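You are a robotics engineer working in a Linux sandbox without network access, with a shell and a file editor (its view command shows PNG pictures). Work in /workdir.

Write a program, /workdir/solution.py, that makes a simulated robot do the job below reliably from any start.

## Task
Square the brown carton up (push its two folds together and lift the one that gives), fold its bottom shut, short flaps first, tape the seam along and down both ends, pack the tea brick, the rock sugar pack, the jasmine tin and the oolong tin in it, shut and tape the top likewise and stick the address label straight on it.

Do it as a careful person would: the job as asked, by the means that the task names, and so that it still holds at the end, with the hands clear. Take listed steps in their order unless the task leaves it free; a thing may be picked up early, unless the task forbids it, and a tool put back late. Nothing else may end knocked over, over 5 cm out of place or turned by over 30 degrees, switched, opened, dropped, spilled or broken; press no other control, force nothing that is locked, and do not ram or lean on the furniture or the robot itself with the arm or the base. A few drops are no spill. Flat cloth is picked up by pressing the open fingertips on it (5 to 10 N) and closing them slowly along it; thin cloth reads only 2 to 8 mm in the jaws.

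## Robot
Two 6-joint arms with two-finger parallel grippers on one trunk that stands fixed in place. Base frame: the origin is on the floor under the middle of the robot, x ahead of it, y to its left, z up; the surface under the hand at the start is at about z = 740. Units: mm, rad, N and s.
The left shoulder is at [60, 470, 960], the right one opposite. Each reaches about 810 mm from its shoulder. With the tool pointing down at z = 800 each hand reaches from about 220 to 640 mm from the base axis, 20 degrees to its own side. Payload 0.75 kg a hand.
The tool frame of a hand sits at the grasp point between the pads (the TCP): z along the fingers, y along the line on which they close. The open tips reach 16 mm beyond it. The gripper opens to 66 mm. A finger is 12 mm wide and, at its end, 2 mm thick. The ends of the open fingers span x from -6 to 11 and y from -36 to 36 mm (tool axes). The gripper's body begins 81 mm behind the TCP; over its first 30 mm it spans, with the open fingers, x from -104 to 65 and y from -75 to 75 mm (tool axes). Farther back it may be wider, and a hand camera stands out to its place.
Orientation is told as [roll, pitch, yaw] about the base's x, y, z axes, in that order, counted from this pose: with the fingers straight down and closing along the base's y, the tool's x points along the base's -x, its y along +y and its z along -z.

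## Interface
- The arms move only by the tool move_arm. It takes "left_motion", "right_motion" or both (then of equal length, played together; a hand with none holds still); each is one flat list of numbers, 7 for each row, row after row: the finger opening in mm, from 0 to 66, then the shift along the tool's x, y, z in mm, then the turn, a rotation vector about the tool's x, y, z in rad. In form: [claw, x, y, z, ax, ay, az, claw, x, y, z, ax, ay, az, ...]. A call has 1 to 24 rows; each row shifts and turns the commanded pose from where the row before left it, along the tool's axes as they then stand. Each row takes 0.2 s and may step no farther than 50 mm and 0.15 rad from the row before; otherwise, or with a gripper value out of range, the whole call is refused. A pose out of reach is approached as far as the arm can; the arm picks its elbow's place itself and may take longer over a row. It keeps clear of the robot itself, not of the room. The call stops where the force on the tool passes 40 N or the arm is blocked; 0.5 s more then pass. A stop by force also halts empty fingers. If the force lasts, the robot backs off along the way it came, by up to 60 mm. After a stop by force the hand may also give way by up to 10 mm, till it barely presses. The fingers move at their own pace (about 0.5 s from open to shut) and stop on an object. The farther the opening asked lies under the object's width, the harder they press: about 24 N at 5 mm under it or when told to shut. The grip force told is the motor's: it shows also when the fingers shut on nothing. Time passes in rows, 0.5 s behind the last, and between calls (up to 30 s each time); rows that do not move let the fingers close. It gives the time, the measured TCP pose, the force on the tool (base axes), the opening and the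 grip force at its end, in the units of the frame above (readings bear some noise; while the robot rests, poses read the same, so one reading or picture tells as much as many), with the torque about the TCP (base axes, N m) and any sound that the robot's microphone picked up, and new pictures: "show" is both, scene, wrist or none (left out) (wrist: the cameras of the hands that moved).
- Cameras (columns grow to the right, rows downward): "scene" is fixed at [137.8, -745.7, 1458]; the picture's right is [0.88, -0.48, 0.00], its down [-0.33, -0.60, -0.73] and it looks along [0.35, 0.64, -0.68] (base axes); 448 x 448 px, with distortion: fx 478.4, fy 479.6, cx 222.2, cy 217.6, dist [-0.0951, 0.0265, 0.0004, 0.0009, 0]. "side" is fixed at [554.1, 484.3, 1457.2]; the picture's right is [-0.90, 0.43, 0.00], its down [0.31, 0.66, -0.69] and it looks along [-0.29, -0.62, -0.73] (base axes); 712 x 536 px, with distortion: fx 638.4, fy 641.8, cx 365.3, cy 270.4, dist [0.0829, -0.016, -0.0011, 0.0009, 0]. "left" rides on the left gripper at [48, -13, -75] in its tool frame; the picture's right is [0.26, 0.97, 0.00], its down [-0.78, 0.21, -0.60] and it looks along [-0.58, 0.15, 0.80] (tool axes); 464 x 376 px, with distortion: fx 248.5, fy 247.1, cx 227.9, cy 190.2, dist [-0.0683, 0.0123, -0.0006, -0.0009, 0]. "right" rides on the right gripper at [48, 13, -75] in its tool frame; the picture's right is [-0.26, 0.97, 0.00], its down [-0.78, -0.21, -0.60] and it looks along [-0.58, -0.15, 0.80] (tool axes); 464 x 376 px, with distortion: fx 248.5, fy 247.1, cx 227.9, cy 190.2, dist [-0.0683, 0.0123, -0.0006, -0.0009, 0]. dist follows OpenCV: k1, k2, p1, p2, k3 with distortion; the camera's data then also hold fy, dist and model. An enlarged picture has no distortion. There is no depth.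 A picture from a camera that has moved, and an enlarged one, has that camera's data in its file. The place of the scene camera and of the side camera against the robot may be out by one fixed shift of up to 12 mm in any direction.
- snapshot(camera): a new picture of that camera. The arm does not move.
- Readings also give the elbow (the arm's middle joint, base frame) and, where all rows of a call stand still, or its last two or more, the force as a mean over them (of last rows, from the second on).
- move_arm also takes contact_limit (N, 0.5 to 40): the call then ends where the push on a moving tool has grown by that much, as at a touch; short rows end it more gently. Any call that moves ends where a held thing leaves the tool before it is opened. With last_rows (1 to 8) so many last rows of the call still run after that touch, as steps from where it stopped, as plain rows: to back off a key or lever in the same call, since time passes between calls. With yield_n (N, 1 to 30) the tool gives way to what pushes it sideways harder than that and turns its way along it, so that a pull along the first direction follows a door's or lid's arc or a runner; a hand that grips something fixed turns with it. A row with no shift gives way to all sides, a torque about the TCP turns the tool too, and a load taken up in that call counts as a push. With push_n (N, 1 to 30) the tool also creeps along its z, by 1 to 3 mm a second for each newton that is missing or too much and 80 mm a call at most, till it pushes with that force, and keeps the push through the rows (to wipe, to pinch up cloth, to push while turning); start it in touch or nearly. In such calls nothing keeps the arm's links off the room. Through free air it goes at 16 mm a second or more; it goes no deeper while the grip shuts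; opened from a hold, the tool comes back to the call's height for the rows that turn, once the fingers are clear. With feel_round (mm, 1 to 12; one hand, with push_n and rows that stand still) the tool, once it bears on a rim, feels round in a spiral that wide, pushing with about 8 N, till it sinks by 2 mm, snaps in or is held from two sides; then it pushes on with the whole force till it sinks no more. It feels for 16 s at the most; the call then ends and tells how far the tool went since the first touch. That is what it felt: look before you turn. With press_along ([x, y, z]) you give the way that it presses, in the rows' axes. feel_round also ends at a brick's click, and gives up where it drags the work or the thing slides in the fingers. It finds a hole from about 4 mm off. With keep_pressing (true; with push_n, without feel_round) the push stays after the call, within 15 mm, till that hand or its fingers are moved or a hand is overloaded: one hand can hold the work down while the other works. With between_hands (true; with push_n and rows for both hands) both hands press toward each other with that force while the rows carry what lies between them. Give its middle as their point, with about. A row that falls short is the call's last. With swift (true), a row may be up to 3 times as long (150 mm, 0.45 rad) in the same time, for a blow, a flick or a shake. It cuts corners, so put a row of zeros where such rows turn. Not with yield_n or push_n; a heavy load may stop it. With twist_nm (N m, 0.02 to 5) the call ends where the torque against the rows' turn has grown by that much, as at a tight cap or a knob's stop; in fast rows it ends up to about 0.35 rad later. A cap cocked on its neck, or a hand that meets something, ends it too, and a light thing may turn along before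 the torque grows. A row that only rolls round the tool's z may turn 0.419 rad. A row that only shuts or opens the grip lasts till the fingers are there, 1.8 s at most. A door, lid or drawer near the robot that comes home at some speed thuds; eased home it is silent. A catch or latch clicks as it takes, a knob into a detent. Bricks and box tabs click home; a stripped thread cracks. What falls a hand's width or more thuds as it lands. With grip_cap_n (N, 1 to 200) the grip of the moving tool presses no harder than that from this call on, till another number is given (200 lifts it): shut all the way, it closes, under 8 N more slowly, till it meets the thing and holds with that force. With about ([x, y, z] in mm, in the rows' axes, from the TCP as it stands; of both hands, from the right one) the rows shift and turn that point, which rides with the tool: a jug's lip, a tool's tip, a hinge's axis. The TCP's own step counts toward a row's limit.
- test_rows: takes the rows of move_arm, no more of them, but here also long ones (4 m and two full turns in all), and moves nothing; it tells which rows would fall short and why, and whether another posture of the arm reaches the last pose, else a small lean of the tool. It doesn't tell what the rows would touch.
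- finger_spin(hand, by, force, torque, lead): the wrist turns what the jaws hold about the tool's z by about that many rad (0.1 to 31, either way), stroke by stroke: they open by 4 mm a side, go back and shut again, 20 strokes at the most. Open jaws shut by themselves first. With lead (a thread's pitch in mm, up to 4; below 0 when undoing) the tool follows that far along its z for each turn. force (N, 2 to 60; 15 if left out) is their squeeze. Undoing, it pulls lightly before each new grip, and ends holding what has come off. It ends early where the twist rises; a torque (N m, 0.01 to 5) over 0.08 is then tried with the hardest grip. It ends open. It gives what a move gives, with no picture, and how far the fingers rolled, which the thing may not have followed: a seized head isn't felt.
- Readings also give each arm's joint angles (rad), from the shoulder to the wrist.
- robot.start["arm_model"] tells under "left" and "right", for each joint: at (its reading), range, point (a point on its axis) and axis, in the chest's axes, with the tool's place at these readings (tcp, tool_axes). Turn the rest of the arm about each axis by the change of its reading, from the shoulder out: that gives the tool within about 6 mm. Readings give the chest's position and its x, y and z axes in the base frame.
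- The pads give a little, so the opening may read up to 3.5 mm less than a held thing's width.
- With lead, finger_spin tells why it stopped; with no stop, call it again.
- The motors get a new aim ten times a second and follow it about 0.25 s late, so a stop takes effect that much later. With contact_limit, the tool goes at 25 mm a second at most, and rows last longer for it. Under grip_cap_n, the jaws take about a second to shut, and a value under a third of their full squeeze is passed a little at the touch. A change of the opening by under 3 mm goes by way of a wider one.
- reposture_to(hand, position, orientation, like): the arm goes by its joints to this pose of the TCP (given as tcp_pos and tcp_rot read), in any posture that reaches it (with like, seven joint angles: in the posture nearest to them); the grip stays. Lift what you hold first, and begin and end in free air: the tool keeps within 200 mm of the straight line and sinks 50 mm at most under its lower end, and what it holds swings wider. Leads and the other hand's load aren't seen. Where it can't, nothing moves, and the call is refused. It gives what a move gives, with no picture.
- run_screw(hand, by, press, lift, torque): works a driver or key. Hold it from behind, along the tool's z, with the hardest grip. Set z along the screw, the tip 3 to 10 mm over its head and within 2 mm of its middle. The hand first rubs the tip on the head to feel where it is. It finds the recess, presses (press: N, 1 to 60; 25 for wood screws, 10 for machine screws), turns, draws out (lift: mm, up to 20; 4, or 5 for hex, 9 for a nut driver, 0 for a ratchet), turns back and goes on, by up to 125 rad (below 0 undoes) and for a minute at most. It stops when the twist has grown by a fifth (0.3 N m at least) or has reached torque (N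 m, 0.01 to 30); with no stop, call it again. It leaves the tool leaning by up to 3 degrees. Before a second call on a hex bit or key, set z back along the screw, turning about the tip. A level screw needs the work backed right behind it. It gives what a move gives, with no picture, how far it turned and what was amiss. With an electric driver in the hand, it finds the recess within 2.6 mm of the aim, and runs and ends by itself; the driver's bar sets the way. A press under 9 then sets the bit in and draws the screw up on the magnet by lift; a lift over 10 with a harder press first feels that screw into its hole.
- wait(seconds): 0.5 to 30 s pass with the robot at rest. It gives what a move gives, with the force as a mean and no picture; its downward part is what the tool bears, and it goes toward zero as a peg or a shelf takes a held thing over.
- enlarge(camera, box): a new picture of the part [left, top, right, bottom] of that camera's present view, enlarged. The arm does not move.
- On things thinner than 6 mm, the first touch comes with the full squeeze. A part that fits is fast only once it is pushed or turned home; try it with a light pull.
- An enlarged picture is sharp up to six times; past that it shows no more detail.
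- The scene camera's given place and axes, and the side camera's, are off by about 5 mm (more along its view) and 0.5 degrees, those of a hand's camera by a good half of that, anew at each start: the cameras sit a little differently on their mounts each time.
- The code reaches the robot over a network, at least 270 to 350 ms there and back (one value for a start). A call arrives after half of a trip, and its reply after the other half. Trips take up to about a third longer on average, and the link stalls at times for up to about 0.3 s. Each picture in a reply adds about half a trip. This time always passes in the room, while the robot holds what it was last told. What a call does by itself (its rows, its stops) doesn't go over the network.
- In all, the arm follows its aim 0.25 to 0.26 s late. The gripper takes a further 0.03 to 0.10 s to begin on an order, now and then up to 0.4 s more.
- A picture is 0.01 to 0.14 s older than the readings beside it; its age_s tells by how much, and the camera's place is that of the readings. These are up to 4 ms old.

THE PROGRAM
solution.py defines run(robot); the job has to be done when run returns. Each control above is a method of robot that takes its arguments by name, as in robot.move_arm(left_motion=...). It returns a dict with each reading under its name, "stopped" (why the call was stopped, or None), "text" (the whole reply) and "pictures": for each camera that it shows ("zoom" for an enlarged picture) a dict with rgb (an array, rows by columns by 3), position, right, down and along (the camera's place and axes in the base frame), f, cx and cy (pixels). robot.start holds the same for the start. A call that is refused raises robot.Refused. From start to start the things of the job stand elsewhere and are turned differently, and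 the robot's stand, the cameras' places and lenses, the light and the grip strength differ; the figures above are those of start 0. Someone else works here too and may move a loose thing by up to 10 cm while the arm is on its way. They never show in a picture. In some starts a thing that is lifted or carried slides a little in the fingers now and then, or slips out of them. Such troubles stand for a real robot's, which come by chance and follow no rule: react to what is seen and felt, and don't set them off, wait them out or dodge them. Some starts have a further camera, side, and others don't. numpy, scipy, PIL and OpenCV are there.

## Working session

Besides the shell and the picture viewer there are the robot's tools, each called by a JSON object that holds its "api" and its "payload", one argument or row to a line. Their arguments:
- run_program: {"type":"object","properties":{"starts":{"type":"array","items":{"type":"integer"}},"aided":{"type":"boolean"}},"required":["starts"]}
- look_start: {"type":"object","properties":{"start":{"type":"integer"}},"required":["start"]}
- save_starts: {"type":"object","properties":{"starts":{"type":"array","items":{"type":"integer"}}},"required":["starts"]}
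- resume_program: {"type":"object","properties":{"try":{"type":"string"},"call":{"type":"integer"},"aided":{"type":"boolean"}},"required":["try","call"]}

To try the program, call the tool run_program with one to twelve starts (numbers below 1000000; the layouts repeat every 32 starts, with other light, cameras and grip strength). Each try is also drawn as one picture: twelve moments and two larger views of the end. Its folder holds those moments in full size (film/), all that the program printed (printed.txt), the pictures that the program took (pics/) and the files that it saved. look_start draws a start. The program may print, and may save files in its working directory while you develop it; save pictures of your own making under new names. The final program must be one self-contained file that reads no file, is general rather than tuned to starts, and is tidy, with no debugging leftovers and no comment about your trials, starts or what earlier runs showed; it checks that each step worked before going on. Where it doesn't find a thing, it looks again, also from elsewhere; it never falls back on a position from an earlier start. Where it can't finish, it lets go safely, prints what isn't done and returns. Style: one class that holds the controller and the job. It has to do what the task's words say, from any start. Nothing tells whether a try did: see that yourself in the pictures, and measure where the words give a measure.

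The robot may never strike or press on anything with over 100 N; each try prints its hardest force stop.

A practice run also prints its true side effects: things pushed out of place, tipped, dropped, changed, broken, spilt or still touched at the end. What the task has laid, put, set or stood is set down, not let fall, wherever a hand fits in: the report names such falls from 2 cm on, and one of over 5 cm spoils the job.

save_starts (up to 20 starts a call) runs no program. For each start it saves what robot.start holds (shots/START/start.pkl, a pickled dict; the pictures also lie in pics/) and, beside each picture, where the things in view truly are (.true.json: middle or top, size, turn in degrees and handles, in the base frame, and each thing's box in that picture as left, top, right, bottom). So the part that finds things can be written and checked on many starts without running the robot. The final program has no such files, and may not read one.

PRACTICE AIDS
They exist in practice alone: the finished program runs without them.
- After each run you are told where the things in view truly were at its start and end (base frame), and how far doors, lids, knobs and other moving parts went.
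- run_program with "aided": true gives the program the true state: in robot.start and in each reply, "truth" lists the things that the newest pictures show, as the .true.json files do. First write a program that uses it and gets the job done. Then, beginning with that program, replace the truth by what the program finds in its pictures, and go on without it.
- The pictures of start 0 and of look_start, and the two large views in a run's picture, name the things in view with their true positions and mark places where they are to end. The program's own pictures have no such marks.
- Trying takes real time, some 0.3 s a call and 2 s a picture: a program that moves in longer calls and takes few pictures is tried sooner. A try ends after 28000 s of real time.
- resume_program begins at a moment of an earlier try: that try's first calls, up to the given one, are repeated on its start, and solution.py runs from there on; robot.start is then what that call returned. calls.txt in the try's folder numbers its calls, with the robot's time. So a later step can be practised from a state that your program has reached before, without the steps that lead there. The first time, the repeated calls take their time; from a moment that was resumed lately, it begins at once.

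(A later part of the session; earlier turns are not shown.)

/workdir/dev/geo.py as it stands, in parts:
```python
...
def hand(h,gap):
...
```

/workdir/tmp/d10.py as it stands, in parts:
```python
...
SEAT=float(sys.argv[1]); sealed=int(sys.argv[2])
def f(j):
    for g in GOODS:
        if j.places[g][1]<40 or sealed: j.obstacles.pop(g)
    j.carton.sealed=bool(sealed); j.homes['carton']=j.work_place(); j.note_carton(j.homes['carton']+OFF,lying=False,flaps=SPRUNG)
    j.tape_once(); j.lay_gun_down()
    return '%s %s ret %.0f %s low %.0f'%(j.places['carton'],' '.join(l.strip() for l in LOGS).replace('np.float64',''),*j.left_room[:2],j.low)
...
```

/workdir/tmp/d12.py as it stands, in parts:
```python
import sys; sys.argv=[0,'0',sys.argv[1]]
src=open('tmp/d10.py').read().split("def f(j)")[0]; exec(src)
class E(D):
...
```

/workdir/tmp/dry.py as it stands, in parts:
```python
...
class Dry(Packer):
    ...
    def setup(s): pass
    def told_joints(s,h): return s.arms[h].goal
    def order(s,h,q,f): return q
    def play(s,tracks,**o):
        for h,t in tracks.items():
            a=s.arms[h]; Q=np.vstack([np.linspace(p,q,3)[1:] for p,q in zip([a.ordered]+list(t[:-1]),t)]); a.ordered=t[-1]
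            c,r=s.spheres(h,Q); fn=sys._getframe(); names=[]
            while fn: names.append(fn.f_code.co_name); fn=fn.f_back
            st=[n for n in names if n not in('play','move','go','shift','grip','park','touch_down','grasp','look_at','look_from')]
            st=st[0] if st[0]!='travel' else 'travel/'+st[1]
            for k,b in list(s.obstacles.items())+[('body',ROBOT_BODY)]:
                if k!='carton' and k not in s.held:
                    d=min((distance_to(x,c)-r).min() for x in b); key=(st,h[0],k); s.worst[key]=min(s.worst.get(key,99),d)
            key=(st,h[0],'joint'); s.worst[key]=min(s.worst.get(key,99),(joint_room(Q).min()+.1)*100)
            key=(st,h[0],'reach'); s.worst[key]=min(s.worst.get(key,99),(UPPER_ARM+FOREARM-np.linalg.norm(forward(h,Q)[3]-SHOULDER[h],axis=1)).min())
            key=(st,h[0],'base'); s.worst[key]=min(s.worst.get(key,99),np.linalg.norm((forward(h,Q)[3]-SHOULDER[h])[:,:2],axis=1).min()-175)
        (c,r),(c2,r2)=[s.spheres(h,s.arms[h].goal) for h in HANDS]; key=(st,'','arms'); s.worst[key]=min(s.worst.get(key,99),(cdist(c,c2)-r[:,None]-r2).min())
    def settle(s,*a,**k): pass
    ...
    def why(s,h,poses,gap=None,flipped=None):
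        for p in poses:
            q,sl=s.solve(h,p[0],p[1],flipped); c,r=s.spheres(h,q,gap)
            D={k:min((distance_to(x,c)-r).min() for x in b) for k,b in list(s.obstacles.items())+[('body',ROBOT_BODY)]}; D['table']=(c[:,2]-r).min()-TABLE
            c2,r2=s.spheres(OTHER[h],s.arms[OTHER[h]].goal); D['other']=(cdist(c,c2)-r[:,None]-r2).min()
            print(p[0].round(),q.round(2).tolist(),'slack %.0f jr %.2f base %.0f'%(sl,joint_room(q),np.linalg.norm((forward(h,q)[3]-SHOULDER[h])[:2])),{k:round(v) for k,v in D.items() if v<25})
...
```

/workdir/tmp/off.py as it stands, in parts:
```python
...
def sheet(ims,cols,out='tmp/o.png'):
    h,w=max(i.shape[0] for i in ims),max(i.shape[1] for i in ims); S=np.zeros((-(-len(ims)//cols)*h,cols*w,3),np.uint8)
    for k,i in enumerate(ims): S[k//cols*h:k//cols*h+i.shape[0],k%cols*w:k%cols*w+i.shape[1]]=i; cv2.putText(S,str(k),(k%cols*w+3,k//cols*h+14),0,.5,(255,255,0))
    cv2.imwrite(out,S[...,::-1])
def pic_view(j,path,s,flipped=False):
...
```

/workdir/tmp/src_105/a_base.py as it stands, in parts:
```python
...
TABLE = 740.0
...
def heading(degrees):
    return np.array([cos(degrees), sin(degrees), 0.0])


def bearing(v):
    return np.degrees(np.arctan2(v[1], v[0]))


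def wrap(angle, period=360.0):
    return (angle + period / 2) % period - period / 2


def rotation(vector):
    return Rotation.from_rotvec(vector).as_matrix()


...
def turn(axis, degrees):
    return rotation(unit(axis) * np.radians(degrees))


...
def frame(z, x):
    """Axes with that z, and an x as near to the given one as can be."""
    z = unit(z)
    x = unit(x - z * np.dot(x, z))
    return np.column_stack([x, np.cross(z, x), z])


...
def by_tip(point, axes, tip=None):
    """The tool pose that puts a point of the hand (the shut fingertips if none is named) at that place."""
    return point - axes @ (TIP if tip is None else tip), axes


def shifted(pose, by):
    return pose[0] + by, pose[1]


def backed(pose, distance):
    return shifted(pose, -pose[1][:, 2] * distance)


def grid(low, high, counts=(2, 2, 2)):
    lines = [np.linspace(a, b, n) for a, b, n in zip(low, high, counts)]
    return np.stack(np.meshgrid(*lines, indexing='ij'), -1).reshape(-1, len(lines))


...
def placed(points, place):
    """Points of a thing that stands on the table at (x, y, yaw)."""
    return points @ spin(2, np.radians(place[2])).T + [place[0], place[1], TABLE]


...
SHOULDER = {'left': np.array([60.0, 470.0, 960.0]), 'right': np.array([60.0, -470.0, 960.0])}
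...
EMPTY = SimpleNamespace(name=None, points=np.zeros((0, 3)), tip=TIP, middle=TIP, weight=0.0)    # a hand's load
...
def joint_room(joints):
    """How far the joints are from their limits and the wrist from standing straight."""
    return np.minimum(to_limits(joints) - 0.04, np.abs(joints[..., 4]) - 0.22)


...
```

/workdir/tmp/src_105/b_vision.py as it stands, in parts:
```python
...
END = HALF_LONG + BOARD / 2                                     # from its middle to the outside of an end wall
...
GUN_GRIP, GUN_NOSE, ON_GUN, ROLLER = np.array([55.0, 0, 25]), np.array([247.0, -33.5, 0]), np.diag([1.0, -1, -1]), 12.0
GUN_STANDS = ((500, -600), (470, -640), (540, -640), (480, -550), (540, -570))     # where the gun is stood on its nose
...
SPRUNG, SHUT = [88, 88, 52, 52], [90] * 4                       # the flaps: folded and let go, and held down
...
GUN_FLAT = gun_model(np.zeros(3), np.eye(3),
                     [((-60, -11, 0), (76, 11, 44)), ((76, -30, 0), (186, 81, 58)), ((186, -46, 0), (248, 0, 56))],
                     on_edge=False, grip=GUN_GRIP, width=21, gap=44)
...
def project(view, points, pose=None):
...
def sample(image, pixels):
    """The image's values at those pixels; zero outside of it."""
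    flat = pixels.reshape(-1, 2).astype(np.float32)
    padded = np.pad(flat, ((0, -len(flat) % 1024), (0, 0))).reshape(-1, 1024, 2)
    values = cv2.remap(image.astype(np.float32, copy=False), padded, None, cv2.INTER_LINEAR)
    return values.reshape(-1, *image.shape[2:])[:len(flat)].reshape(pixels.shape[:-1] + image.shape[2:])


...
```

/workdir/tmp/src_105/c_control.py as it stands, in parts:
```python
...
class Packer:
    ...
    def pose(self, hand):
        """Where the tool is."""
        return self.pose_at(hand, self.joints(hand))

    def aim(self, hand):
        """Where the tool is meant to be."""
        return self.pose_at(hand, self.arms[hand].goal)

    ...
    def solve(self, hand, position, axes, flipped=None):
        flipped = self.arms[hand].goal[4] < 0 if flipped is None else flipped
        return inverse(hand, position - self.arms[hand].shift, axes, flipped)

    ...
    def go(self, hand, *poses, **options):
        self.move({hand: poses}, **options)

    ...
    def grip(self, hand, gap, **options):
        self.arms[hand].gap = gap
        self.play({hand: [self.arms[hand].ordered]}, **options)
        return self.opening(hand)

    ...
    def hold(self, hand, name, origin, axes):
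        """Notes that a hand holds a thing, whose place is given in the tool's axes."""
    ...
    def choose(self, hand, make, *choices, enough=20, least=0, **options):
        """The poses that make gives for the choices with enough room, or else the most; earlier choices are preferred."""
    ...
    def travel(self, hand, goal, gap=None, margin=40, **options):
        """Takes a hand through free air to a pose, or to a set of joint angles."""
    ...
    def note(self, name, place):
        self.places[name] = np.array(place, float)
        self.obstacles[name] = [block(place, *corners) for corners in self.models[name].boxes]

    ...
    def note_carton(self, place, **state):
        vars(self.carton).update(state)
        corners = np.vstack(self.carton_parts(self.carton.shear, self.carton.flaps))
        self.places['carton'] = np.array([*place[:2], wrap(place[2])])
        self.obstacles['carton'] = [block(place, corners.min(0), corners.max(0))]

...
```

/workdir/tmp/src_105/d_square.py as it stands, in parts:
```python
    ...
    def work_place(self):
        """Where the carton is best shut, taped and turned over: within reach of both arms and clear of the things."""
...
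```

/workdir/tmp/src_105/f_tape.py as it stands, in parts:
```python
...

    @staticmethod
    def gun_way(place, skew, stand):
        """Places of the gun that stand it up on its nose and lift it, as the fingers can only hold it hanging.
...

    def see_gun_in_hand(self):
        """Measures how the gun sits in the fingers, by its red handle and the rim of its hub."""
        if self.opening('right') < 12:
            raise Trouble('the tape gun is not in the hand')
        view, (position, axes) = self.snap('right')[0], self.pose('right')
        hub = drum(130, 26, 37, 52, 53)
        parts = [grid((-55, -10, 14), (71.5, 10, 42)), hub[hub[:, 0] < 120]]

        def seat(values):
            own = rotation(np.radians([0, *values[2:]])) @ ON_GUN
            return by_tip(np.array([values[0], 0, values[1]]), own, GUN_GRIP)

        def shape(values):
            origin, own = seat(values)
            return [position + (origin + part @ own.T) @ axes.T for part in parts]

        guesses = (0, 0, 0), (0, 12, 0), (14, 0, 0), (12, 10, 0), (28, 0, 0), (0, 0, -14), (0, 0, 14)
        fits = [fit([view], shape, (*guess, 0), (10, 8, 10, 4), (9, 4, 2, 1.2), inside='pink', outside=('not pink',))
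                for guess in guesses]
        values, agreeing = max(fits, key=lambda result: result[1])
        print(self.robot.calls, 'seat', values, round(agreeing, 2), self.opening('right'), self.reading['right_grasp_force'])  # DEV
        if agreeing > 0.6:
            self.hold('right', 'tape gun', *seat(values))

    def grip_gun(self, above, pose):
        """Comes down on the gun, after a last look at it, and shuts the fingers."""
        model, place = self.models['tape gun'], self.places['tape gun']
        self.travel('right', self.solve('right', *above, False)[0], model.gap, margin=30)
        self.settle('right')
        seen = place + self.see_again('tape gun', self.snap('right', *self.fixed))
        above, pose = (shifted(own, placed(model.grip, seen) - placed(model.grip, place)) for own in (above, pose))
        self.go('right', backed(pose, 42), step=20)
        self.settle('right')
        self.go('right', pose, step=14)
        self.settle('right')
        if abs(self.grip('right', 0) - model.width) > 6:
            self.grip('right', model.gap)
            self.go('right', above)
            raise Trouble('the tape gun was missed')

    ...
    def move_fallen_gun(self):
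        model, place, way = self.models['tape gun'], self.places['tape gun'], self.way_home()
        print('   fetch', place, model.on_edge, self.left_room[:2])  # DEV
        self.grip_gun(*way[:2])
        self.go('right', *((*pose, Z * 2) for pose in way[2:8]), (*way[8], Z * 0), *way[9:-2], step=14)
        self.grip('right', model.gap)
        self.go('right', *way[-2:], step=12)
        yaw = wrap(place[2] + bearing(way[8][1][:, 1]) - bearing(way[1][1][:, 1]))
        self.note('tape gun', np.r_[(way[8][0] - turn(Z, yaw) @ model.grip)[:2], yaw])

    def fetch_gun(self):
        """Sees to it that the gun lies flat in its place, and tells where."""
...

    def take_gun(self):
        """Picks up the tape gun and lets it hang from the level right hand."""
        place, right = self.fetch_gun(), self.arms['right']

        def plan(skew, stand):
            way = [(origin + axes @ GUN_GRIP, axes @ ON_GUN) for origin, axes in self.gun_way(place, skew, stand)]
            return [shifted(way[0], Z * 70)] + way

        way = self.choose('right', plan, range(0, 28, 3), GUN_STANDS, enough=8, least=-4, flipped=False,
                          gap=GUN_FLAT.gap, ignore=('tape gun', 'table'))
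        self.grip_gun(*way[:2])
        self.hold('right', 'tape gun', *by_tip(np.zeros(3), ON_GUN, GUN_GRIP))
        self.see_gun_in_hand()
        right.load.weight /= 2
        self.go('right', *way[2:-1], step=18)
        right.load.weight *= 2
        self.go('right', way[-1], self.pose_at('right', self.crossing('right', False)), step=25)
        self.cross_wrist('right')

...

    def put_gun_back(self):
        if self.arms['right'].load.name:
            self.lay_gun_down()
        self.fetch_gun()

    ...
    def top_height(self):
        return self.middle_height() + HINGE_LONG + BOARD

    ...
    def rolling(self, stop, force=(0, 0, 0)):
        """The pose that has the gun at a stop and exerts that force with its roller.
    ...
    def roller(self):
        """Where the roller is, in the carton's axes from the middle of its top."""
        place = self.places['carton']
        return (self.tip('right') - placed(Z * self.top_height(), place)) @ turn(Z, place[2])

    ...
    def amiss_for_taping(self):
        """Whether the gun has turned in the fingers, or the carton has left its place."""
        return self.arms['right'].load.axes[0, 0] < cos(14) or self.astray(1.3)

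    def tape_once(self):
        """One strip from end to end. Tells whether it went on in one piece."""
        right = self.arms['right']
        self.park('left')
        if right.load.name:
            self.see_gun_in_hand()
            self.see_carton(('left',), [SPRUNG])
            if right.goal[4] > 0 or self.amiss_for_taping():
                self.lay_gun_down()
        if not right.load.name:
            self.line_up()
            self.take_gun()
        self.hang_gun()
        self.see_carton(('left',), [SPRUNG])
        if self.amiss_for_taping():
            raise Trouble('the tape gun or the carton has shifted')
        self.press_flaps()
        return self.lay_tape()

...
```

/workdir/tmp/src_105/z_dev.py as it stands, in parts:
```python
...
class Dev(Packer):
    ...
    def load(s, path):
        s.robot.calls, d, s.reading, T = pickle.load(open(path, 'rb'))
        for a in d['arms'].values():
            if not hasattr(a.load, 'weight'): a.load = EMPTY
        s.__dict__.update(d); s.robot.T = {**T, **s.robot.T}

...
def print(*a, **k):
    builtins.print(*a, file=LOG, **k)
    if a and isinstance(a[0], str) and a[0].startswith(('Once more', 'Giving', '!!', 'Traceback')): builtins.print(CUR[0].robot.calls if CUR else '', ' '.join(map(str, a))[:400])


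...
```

View /workdir/tmp/o.png

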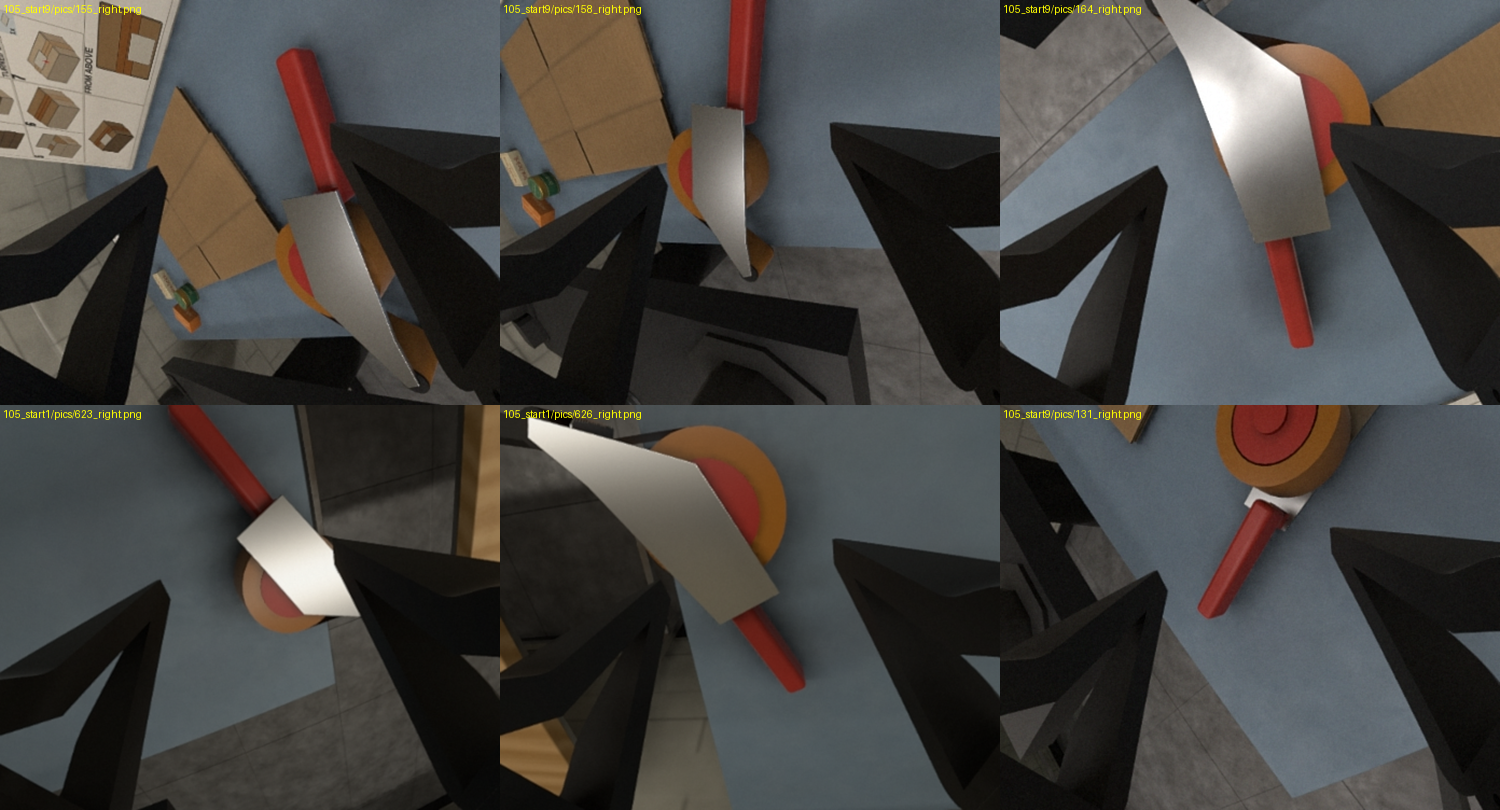

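```bash
cd /workdir && python3 - <<'EOF'
import re
p='src/f_tape.py'; s=open(p).read()
a=s.index("    @staticmethod\n    def gun_way"); b=s.index("    def see_gun_in_hand")
s=s[:a]+'''    def gun_way(self, place, slant, skew, stand):
        """Places of the gun that stand it up on its nose, as the fingers can only hold it hanging, and bring it to
        the carton's near end. It begins slanted and skewed about the spot where it is gripped, as the wrist needs.
        """
        first, carton = turn(Z, place[2] + skew) @ turn(X, -slant), self.places['carton']
        nose, stand = by_tip(placed(GUN_GRIP, place), first, GUN_GRIP - GUN_NOSE)[0], np.array([*stand, TABLE])
        ahead = bearing(stand - SHOULDER['right'])
        keys = np.array([(*nose, ahead + wrap(place[2] + skew - ahead), 0, slant), (*stand, ahead + 35, 42, 0),
                         (*stand, ahead + 85, 68, 0), (*stand, ahead + 135, 80, 0), (*(stand + Z * 22), ahead + 135, 80, 0),
                         (*placed(np.array([-190, 0, 22]), carton), carton[2] + 90, 80, 0)])
        stops = np.vstack([*(np.linspace(a, b, n, False) for a, b, n in zip(keys, keys[1:], (6, 4, 3, 1, 4))), keys[-1]])
        return [by_tip(point, turn(Z, yaw) @ turn(Y, pitch) @ turn(X, -slant), GUN_NOSE)
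                for *point, yaw, pitch, slant in stops]

'''+s[b:]
s=s.replace('''    def grip_gun(self, above, pose):
        """Comes down on the gun, after a last look at it, and shuts the fingers."""
        model, place = self.models['tape gun'], self.places['tape gun']
        self.travel('right', self.solve('right', *above, False)[0], model.gap, margin=30)''','''    def grip_gun(self, above, pose, flipped):
        """Comes down on the gun, after a last look at it, and shuts the fingers."""
        model, place = self.models['tape gun'], self.places['tape gun']
        self.travel('right', self.solve('right', *above, flipped)[0], model.gap, margin=30)''')
s=s.replace("self.grip_gun(*way[:2])\n        self.go('right', *((*pose, Z * 2)","self.grip_gun(*way[:2], False)\n        self.go('right', *((*pose, Z * 2)")
a=s.index("    def take_gun"); b=s.index("    def put_gun_back")
s=s[:a]+'''    def choose_gun_way(self, place, seat):
        """Tool poses for the gun's way when it sits so in the fingers, after one above its place."""
        def plan(*choices):
            way = [by_tip(origin, axes @ seat[1].T, seat[0]) for origin, axes in self.gun_way(place, *choices)]
            return [backed(way[0], 75)] + way

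        return self.choose('right', plan, np.arange(0, 14, 0.7), (0, 6, 12), GUN_STANDS, enough=3, least=-6, flipped=True,
                           gap=GUN_FLAT.gap, ignore=('tape gun', 'table'))

    def take_gun(self):
        """Picks up the tape gun and lets it hang from the right hand."""
        seat, right = by_tip(np.zeros(3), ON_GUN, GUN_GRIP), self.arms['right']
        way = self.choose_gun_way(self.fetch_gun(), seat)
        print('   gun way', self.left_room[:2])  # DEV
        self.grip_gun(*way[:2], True)
        self.hold('right', 'tape gun', *seat)
        self.see_gun_in_hand()
        right.load.weight /= 2
        self.go('right', *way[2:-5], step=18)
        right.load.weight *= 2
        self.go('right', *way[-5:], step=18)

    def hang_gun(self):
        """Brings the hanging gun to beside the carton's near end, over the carton's top if that is in the way."""
        self.see_gun_in_hand()
        along, _, up = self.roller()
        if along > -END - 30:
            self.go('right', (*shifted(self.aim('right'), Z * max(0, 70 - up)), Z * 0), self.rolling((-190, 70, 186, 6)),
                    step=25)
        self.go('right', self.rolling((-190, 34 - self.top_height(), 186, 10)), step=25)

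    def lay_gun_down(self):
        """Lays the gun down in its place, by the way that it was picked up."""
        place, right = self.homes['tape gun'], self.arms['right']
        if self.roller()[0] > -260:
            self.hang_gun()
        self.see_gun_in_hand()
        way = self.choose_gun_way(place, (right.load.origin, right.load.axes))
        print('   gun way back', self.left_room[:2])  # DEV
        here = 1 + np.argmin([np.linalg.norm(pose[1] - self.aim('right')[1]) for pose in way[1:]])
        if here > len(way) - 6:
            self.go('right', *way[here:-6:-1], step=18)
            self.settle('right', within=3)
        right.load.weight = GUN_FLAT.weight / 2
        self.go('right', *way[min(here, len(way) - 6):0:-1], step=18)
        right.load = EMPTY
        self.go('right', way[1])
        self.grip('right', GUN_FLAT.gap)
        self.go('right', way[0], step=20)
        self.note('tape gun', place)
        self.fallen.add('tape gun')

'''+s[b:]
s=s.replace("            if right.goal[4] > 0 or self.amiss_for_taping():","            if self.roller()[0] < -260 or self.amiss_for_taping():")
open(p,'w').write(s)
p='tmp/dry.py'; s=open(p).read()
s=s.replace("def told_joints(s,h): return s.arms[h].goal","def told_joints(s,h): return s.arms[h].goal-s.arms[h].offset")
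s=s.replace("(joint_room(Q).min()+.1)*100","(joint_room(Q-a.offset).min()+.1)*100")
open(p,'w').write(s)
p='tmp/d10.py'; s=open(p).read()
s=s.replace("def f(j):\n","def f(j):\n    j.arms['right'].offset[3]=np.radians(float(os.environ.get('Q4',0)))\n")
open(p,'w').write(s)
EOF
export OMP_NUM_THREADS=1; time python3 tmp/d10.py 0 0 '(0,0,0)' 2 | cut -c1-330
```

```text
0 [ 380. -170.  110.] gun way ((4.4535518819561375), [(7.699999999999999), 0, (500, -600)]) far flap ((19.273494432771276), [55, 40, 60]) far wall 92 6 70.97465908073335 gun way back ((4.4535518819561375), [(7.699999999999999), 0, (500, -600)]) ret 4 [np.float64(7.699999999999999), 0, (500, -600)] low 40 | grip_gun r tape gun -1
2 [ 410. -170.  110.] gun way ((3.1158311122547815), [(7.699999999999999), 0, (500, -600)]) far flap ((19.143967953159056), [85, 40, 60]) far wall 86 0 69.63872839839752 gun way back ((3.1158311122547815), [(7.699999999999999), 0, (500, -600)]) ret 3 [np.float64(7.699999999999999), 0, (500, -600)] low 40 | grip_gun r tape gun -1
4 [ 400. -170.  110.] gun way ((5.35847284173175), [(7.0), 0, (500, -600)]) far flap ((19.143967953159077), [70, 40, 60]) far wall 86 0 70.80032468495007 gun way back ((5.35847284173175), [(7.0), 0, (500, -600)]) ret 5 [np.float64(7.0), 0, (500, -600)] low 40 | grip_gun r tape gun -11; hang_gun r joint 3
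6 [ 400. -170.  110.] gun way ((2.7287132724545486), [(7.0), 0, (500, -600)]) far flap ((19.143967953159077), [70, 40, 60]) far wall 86 0 70.80032468495007 gun way back ((2.7287132724545486), [(7.0), 0, (500, -600)]) ret 3 [np.float64(7.0), 0, (500, -600)] low 40 | grip_gun r tape gun -11; hang_gun r joint 3
8 [ 400. -170.  110.] gun way ((4.60355363656922), [(7.699999999999999), 0, (500, -600)]) far flap ((19.143967953159077), [70, 40, 60]) far wall 86 0 70.80032468495007 gun way back ((4.60355363656922), [(7.699999999999999), 0, (500, -600)]) ret 5 [np.float64(7.699999999999999), 0, (500, -600)] low 40 | grip_gun r tape gun -11; h
10 [ 400. -170.  110.] gun way ((4.845366347942377), [(6.3), 0, (500, -600)]) far flap ((19.143967953159077), [70, 40, 60]) far wall 86 0 70.80032468495007 gun way back ((4.845366347942377), [(6.3), 0, (500, -600)]) ret 5 [np.float64(6.3), 0, (500, -600)] low 40 | grip_gun r tape gun -11; hang_gun r joint 3
12 [ 400. -170.  110.] gun way ((2.6671966100306825), [(7.699999999999999), 0, (500, -600)]) far flap ((19.143967953159077), [70, 40, 60]) far wall 86 0 70.80032468495007 gun way back ((2.6671966100306825), [(7.699999999999999), 0, (500, -600)]) ret 3 [np.float64(7.699999999999999), 0, (500, -600)] low 40 | grip_gun r tape gun -
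14 [ 400. -170.  110.] gun way ((4.460810859643967), [(7.0), 0, (500, -600)]) far flap ((19.143967953159077), [70, 40, 60]) far wall 86 0 70.80032468495007 gun way back ((4.460810859643967), [(7.0), 0, (500, -600)]) ret 4 [np.float64(7.0), 0, (500, -600)] low 40 | grip_gun r tape gun -11; hang_gun r joint 3
16 [ 400. -170.  110.] gun way ((3.807971017039609), [(7.0), 0, (500, -600)]) far flap ((19.143967953159077), [70, 40, 60]) far wall 86 0 70.80032468495007 gun way back ((3.807971017039609), [(7.0), 0, (500, -600)]) ret 4 [np.float64(7.0), 0, (500, -600)] low 40 | grip_gun r tape gun -11; hang_gun r joint 3
18 [ 400. -170.  110.] gun way ((2.98437304320381), [(7.0), 0, (500, -600)]) far flap ((19.143967953159077), [70, 40, 60]) far wall 86 0 70.80032468495007 gun way back ((2.98437304320381), [(7.0), 0, (500, -600)]) ret 3 [np.float64(7.0), 0, (500, -600)] low 40 | grip_gun r tape gun -11; hang_gun r joint 3
20 [ 400. -170.  110.] gun way ((4.110608991720984), [(7.0), 0, (500, -600)]) far flap ((19.143967953159077), [70, 40, 60]) far wall 86 0 70.80032468495007 gun way back ((4.110608991720984), [(7.0), 0, (500, -600)]) ret 4 [np.float64(7.0), 0, (500, -600)] low 40 | grip_gun r tape gun -11; hang_gun r joint 3
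22 [ 400. -170.  110.] gun way ((3.8566281236808457), [(7.0), 0, (500, -600)]) far flap ((19.143967953159077), [70, 40, 60]) far wall 86 0 70.80032468495007 gun way back ((3.8566281236808457), [(7.0), 0, (500, -600)]) ret 4 [np.float64(7.0), 0, (500, -600)] low 40 | grip_gun r tape gun -11; hang_gun r joint 3
24 [ 400. -170.  110.] gun way ((2.8456100435204483), [(6.3), 0, (500, -600)]) far flap ((19.143967953159077), [70, 40, 60]) far wall 86 0 70.80032468495007 gun way back ((2.8456100435204483), [(6.3), 0, (500, -600)]) ret 3 [np.float64(6.3), 0, (500, -600)] low 40 | grip_gun r tape gun -11; hang_gun r joint 3
26 [ 390. -180.  110.] gun way ((4.42874986328415), [(7.0), 0, (500, -600)]) far flap ((19.143967953159063), [70, 40, 60]) far wall 86 0 74.19031606758216 gun way back ((4.42874986328415), [(7.0), 0, (500, -600)]) ret 4 [np.float64(7.0), 0, (500, -600)] low 40 | grip_gun r tape gun -11; hang_gun r joint 3
28 [ 400. -170.  110.] gun way ((4.911896767515696), [(7.699999999999999), 0, (500, -600)]) far flap ((19.143967953159077), [70, 40, 60]) far wall 86 0 70.80032468495007 gun way back ((4.911896767515696), [(7.699999999999999), 0, (500, -600)]) ret 5 [np.float64(7.699999999999999), 0, (500, -600)] low 40 | grip_gun r tape gun -11
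30 [ 400. -170.  110.] gun way ((4.412337917239924), [(7.0), 0, (500, -600)]) far flap ((19.143967953159077), [70, 40, 60]) far wall 86 0 70.80032468495007 gun way back ((4.412337917239924), [(7.0), 0, (500, -600)]) ret 4 [np.float64(7.0), 0, (500, -600)] low 40 | grip_gun r tape gun -11; hang_gun r joint 3
real	0m23.204s
user	0m35.643s
sys	0m6.070s
```

```bash
cd /workdir && python3 - <<'EOF'
p='src/f_tape.py'; s=open(p).read()
a=s.index("        along, _, up = self.roller()\n        if along > -END - 30"); b=s.index("        self.go('right', self.rolling((-190, 34")
s=s[:a]+'''        if self.roller()[0] > -END - 30:
            here, over = self.aim('right'), self.rolling((-190, 70, 190, 0))
            way = [(np.maximum(here[0], (-np.inf, -np.inf, over[0][2])), here[1]), over[:2]]
            self.go('right', *((point, frame(heading(bearing(axes[:, 2])) + Z * 0.08, axes[:, 0]), Z * 0)
                               for point, axes in way), step=25)
'''+s[b:]
s=s.replace("self.go('right', self.rolling((-190, 34 - self.top_height(), 186, 10)), step=25)","self.go('right', self.rolling((-190, 36 - self.top_height(), 186, 8)), step=25)")
open(p,'w').write(s)
import glob,pickle,sys
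sys.path.insert(0,'tmp')
import numpy as np
for f in sorted(glob.glob('runs/10[25]_start*/st_0.pkl')):
    d=pickle.load(open(f,'rb'))[1]; print(f[5:16],np.degrees(d['arms']['right'].offset).round(1), end=' | ')
EOF
export OMP_NUM_THREADS=1; cat > tmp/flt.sh <<'EOF'
sed -E 's/np.float64//g; s/([0-9]\.[0-9])[0-9]+/\1/g; s/far flap.*far wall//; s/ret .* low/low/; s/grip_gun r tape gun -?[0-9]+;?//' | cut -c1-220
EOF
echo; Q4=-5 python3 tmp/d10.py 0 0 '(0,0,0)' 5 | sh tmp/flt.sh;  Q4=5 python3 tmp/d10.py 10 1 '(15,-20,8)' 3 | sh tmp/flt.sh
```

```text
102_start0/ [ 0.5 -0.1  0.1 -0.4 -2.1  2.6] | 102_start1/ [-0.3  0.   0.6  0.1 -1.9  0.7] | 102_start12 [ 0.7  0.  -0.1 -2.2 -2.   1.3] | 102_start14 [ 0.4  0.2  0.1 -2.8 -5.2  1.2] | 102_start16 [-0.   0.4 -0.2 -1.9  0.4  3.3] | 102_start2/ [ 0.   0.4 -0.4  0.4  0.8  1.9] | 102_start22 [ 0.2 -0.2  0.2 -1.9  0.7 -0.1] | 102_start3/ [-0.2 -0.1  0.2  1.2  0.6 -7.6] | 102_start31 [ 0.4  0.1 -0.4 -1.2 -0.7  3.1] | 105_start1/ [-0.6  0.1  0.5  0.1 -2.   0.5] | 105_start13 [-0.  -0.3  0.2  0.8  1.2  0.7] | 105_start14 [ 0.3  0.1  0.2 -2.8 -5.2  1.2] | 105_start16 [ 0.   0.5 -0.3 -1.9  0.3  3.4] | 105_start18 [-0.2 -0.   0.1 -0.8  2.2  2.5] | 105_start2/ [-0.  -0.3 -0.1  0.4  0.9  1.7] | 105_start22 [ 0.2 -0.2  0.2 -1.9  0.6 -0. ] | 105_start26 [-0.8  0.8 -0.5  3.1  3.5 -0.5] | 105_start3/ [-0.2  0.3  0.   1.1  0.5 -7.6] | 105_start31 [ 0.4 -0.1 -0.4 -1.2 -0.7  3.1] | 105_start5/ [ 0.3 -0.1 -0.  -0.3  0.9 -0.1] | 105_start9/ [-0.6 -0.1 -0.1  3.3  1.   1. ] | 
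0 [ 380. -170.  110.] gun way ((4.7), [(11.2), 0, (500, -600)])  92 6 70.9 gun way back ((4.7), [(11.2), 0, (500, -600)]) low 40 | 
5 [ 400. -170.  110.] gun way ((3.9), [(11.8), 0, (500, -600)])  86 0 70.8 gun way back ((3.9), [(11.8), 0, (500, -600)]) low 40 | 
10 [ 400. -170.  110.] gun way ((2.6), [(9.7), 0, (500, -600)])  86 0 70.8 gun way back ((2.6), [(9.7), 0, (500, -600)]) low 40 | 
15 [ 400. -170.  110.] gun way ((2.7), [(9.7), 0, (500, -600)])  86 0 70.8 gun way back ((2.7), [(9.7), 0, (500, -600)]) low 40 | 
20 [ 400. -170.  110.] gun way ((2.4), [(10.5), 12, (500, -600)])  86 0 70.8 gun way back ((2.4), [(10.5), 12, (500, -600)]) low 40 | 
25 [ 410. -170.  110.] gun way ((3.3), [(10.5), 0, (500, -600)])  86 0 69.6 gun way back ((3.3), [(10.5), 0, (500, -600)]) low 40 | 
30 [ 400. -170.  110.] gun way ((3.8), [(11.2), 6, (500, -600)])  86 0 70.8 gun way back ((3.8), [(11.2), 6, (500, -600)]) low 40 | 
0 [ 405. -225.  118.] gun way ((4.1), [(3.5), 0, (500, -600)])  104 18 -1.1 gun way back ((-1.9), [(0.0), 0, (480, -550)]) low -19 |  hang_gun r board 2; tape_near_end r board -6; roll r board -11; roll r body 5
3 [ 425. -225.  118.] gun way ((4.3), [(3.5), 0, (500, -600)])  98 12 18.8 gun way back ((-1.9), [(0.0), 0, (480, -550)]) low -19 | 
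6 [ 415. -225.  118.] gun way ((2.5), [(2.8), 0, (500, -600)])  104 18 8.8 gun way back ((-1.9), [(0.0), 0, (480, -550)]) low -19 | 
9 [ 415. -225.  118.] gun way ((4.9), [(3.5), 0, (500, -600)])  104 18 8.8 gun way back ((-1.9), [(0.0), 0, (480, -550)]) low -19 | 
12 [ 415. -225.  118.] gun way ((3.7), [(3.5), 0, (500, -600)])  104 18 8.8 gun way back ((-1.9), [(0.0), 0, (480, -550)]) low -19 | 
15 [ 415. -225.  118.] gun way ((3.9), [(2.8), 0, (500, -600)])  104 18 8.8 gun way back ((-1.9), [(0.0), 0, (480, -550)]) low -19 | 
18 [ 420. -225.  118.] gun way ((3.9), [(2.8), 0, (500, -600)])  104 18 13.8 gun way back ((-1.9), [(0.0), 12, (480, -550)]) low -19 | 
21 [ 420. -225.  118.] gun way ((4.1), [(2.8), 0, (500, -600)])  104 18 13.8 gun way back ((-1.9), [(0.0), 12, (480, -550)]) low -19 | 
24 [ 415. -225.  118.] gun way ((3.9), [(2.8), 0, (500, -600)])  104 18 8.8 gun way back ((-1.9), [(0.0), 0, (480, -550)]) low -19 | 
27 [ 415. -225.  118.] gun way ((4.0), [(2.8), 0, (500, -600)])  104 18 8.8 gun way back ((-1.9), [(0.0), 0, (480, -550)]) low -19 | 
30 [ 415. -225.  118.] gun way ((3.7), [(2.8), 0, (500, -600)])  104 18 8.8 gun way back ((-1.9), [(0.0), 0, (480, -550)]) low -19 | 
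```

```bash
cd /workdir && cat > tmp/d15.py <<'EOF'
from dry import *
for sealed in (0,1):
  for SEAT in (10,0,-8):
    j=Dry(3); j.carton.sealed=bool(sealed); j.homes['carton']=j.work_place(); j.note_carton(j.homes['carton'],lying=False,flaps=SPRUNG)
    seat=by_tip(np.zeros(3),rotation(np.radians([0,SEAT,0]))@ON_GUN,GUN_GRIP); j.hold('right','tape gun',*seat)
    way=[by_tip(o,a@seat[1].T,seat[0]) for o,a in j.gun_way(j.homes['tape gun'],7,0,(500,-600))]
    print(sealed,SEAT); j.why('right',way[::2] if sealed==0 and SEAT==10 else way[-5::2],flipped=True)
EOF
python3 tmp/d15.py | cut -c1-150
```

```text
0 10
[ 520. -481.  765.] [0.06, 0.72, 1.52, 2.92, -1.01, -0.36] slack 129 jr 0.10 base 477 {'table': -10}
[ 458. -525.  811.] [-0.01, 0.61, 1.6, 2.86, -1.28, -0.37] slack 143 jr 0.15 base 462 {'table': 0}
[ 408. -567.  852.] [-0.09, 0.57, 1.6, 2.81, -1.55, -0.39] slack 144 jr 0.21 base 460 {'table': 0}
[ 370. -608.  887.] [-0.19, 0.59, 1.56, 2.73, -1.81, -0.44] slack 136 jr -0.01 base 468 {'table': -1}
[ 412. -637.  912.] [-0.09, 0.67, 1.47, 2.36, -1.85, -0.72] slack 119 jr -0.06 base 485 {'table': -1}
[ 451. -633.  927.] [0.04, 0.66, 1.6, 2.0, -1.74, -0.8] slack 143 jr 0.05 base 463 {'table': -1}
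[ 472. -629.  932.] [0.1, 0.52, 2.01, 1.52, -1.45, -0.61] slack 233 jr 0.34 base 373 {'table': -1}
[ 475. -624.  955.] [0.07, 0.39, 2.22, 1.19, -1.36, -0.49] slack 286 jr 0.43 base 320 {'table': 21}
[ 484. -509.  955.] [0.13, 0.25, 2.53, 0.52, -1.25, -0.18] slack 367 jr 0.54 base 239 {'table': 21}
[ 495. -377.  955.] [0.1, 0.27, 2.49, -0.27, -1.2, 0.1] slack 358 jr 0.57 base 248 {'table': 21}
0 0
[ 475. -624.  955.] [0.06, 0.29, 2.21, 1.32, -1.17, -0.63] slack 283 jr 0.62 base 321 {'table': 21}
[ 484. -509.  955.] [0.13, 0.12, 2.51, 0.61, -0.95, -0.29] slack 362 jr 0.56 base 242 {'table': 21}
[ 495. -377.  955.] [0.1, 0.14, 2.48, -0.32, -0.89, 0.16] slack 353 jr 0.59 base 251 {'table': 21}
0 -8
[ 475. -624.  955.] [0.04, 0.22, 2.19, 1.45, -1.03, -0.77] slack 277 jr 0.76 base 324 {'table': 21}
[ 484. -509.  955.] [0.12, 0.03, 2.47, 0.72, -0.72, -0.43] slack 352 jr 0.50 base 248 {'table': 21}
[ 495. -377.  955.] [0.11, 0.06, 2.44, -0.39, -0.64, 0.24] slack 342 jr 0.42 base 258 {'table': 21}
1 10
[ 475. -624.  955.] [0.07, 0.39, 2.22, 1.19, -1.36, -0.49] slack 286 jr 0.43 base 320 {'table': 21}
[ 484. -526.  955.] [0.06, 0.25, 2.53, 0.45, -1.24, -0.15] slack 368 jr 0.53 base 237 {'table': 21}
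[ 495. -412.  955.] [-0.04, 0.26, 2.5, -0.42, -1.22, 0.15] slack 359 jr 0.57 base 247 {'table': 21}
1 0
[ 475. -624.  955.] [0.06, 0.29, 2.21, 1.32, -1.17, -0.63] slack 283 jr 0.62 base 321 {'table': 21}
[ 484. -526.  955.] [0.06, 0.11, 2.52, 0.52, -0.94, -0.25] slack 364 jr 0.55 base 240 {'table': 21}
[ 495. -412.  955.] [-0.04, 0.13, 2.48, -0.49, -0.92, 0.24] slack 354 jr 0.59 base 250 {'table': 21}
1 -8
[ 475. -624.  955.] [0.04, 0.22, 2.19, 1.45, -1.03, -0.77] slack 277 jr 0.76 base 324 {'table': 21}
[ 484. -526.  955.] [0.04, 0.03, 2.48, 0.63, -0.69, -0.38] slack 353 jr 0.47 base 246 {'table': 21}
[ 495. -412.  955.] [-0.03, 0.05, 2.44, -0.59, -0.68, 0.36] slack 343 jr 0.46 base 256 {'table': 21}
```

```bash
cd /workdir && sed -i 's/(\*stand, ahead + 35, 42, 0)/(*stand, ahead + 45, 32, 0)/; s/(\*stand, ahead + 85, 68, 0)/(*stand, ahead + 95, 58, 0)/' src/f_tape.py && python3 tmp/d15.py | cut -c1-150 | head -12; export OMP_NUM_THREADS=1; Q4=3 python3 tmp/d10.py 10 1 '(0,0,0)' 4 | sh tmp/flt.sh; Q4=-3 python3 tmp/d10.py -8 0 '(0,0,0)' 1 | sh tmp/flt.sh | awk '{print}' | cut -c1-200 | grep -v "(500, -600)\]) low 40 | *$"
```

```text
0 10
[ 520. -481.  765.] [0.06, 0.72, 1.52, 2.92, -1.01, -0.36] slack 129 jr 0.10 base 477 {'table': -10}
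[ 458. -537.  800.] [-0.04, 0.59, 1.66, 2.85, -1.17, -0.43] slack 155 jr 0.16 base 450 {'table': 0}
[ 402. -591.  833.] [-0.14, 0.51, 1.74, 2.77, -1.33, -0.5] slack 171 jr 0.24 base 433 {'table': 0}
[ 353. -642.  863.] [-0.26, 0.48, 1.77, 2.66, -1.48, -0.57] slack 179 jr 0.31 base 424 {'table': -1}
[ 403. -675.  893.] [-0.17, 0.54, 1.67, 2.32, -1.53, -0.8] slack 157 jr 0.27 base 446 {'table': -1}
[ 451. -672.  916.] [-0.05, 0.53, 1.76, 1.96, -1.43, -0.85] slack 176 jr 0.36 base 428 {'table': -1}
[ 476. -641.  931.] [0.06, 0.47, 2.04, 1.47, -1.34, -0.63] slack 241 jr 0.45 base 365 {'table': -1}
[ 475. -624.  955.] [0.07, 0.39, 2.22, 1.19, -1.36, -0.49] slack 286 jr 0.43 base 320 {'table': 21}
[ 484. -509.  955.] [0.13, 0.25, 2.53, 0.52, -1.25, -0.18] slack 367 jr 0.54 base 239 {'table': 21}
[ 495. -377.  955.] [0.1, 0.27, 2.49, -0.27, -1.2, 0.1] slack 358 jr 0.57 base 248 {'table': 21}
0 0
0 [ 390. -205.  110.] gun way ((2.7), [(4.8), 0, (500, -600)])  98 12 20.6 gun way back ((10.7), [(0.0), 0, (500, -600)]) low -19 | 
4 [ 400. -205.  110.] gun way ((3.1), [(4.1), 0, (500, -600)])  92 18 30.6 gun way back ((4.1), [(0.7), 12, (500, -600)]) low -19 | 
8 [ 400. -205.  110.] gun way ((2.9), [(4.8), 0, (500, -600)])  92 18 30.6 gun way back ((9.2), [(0.0), 0, (500, -600)]) low -19 | 
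12 [ 400. -205.  110.] gun way ((4.6), [(5.6), 0, (500, -600)])  92 18 30.6 gun way back ((7.1), [(0.0), 0, (500, -600)]) low -19 | 
16 [ 400. -205.  110.] gun way ((2.4), [(4.1), 0, (500, -600)])  92 18 30.6 gun way back ((3.2), [(2.0), 12, (500, -600)]) low -19 | 
20 [ 400. -205.  110.] gun way ((2.7), [(4.1), 0, (500, -600)])  92 18 30.6 gun way back ((4.0), [(2.8), 12, (500, -600)]) low -19 | 
24 [ 400. -205.  110.] gun way ((3.3), [(4.1), 0, (500, -600)])  92 18 30.6 gun way back ((3.7), [(0.0), 6, (500, -600)]) low -19 | 
28 [ 400. -205.  110.] gun way ((3.2), [(4.8), 0, (500, -600)])  92 18 30.6 gun way back ((7.2), [(0.0), 0, (500, -600)]) low -19 | 
```

```bash
cd /workdir && cat > tmp/g7.py <<'EOF'
from off import *
j=load(105,1,'fail'); t=j.T['red tape gun']; print(t)
v=pic_view(j,'runs/105_start1/pics/626_right.png',1)
h=np.array(t['handles'][0]); c=np.array(t['centre'])
P=np.array([h[0],h[1],t['yaw']])
ims=[]
for z in (56,28):
    g=grid((-90,-110,z),(270,70,z),(721,361,1)).reshape(721,361,3)
    im=sample(v.rgb,project(v,placed(g,P))).clip(0,255).astype(np.uint8).transpose(1,0,2)[::-1].copy()
    for u in range(-80,270,20): cv2.line(im,((u+90)*2,0),((u+90)*2,8 if u%100 else 360),(0,255,0))
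    for w in range(-100,70,20): cv2.line(im,(0,360-(w+110)*2),(8 if w else 720,360-(w+110)*2),(0,255,0))
    ims.append(im)
sheet(ims,2)
EOF
cd /workdir && python3 tmp/g7.py
```

```text
{'name': 'red tape gun', 'centre': [479.0, -837.0, 767.0], 'size': [307.0, 125.0, 58.0], 'yaw': -154.0, 'tilt': 176, 'foot_top_z': [727.0, 808.0], 'handles': [[570.0, -812.0, 761.0]]}
```

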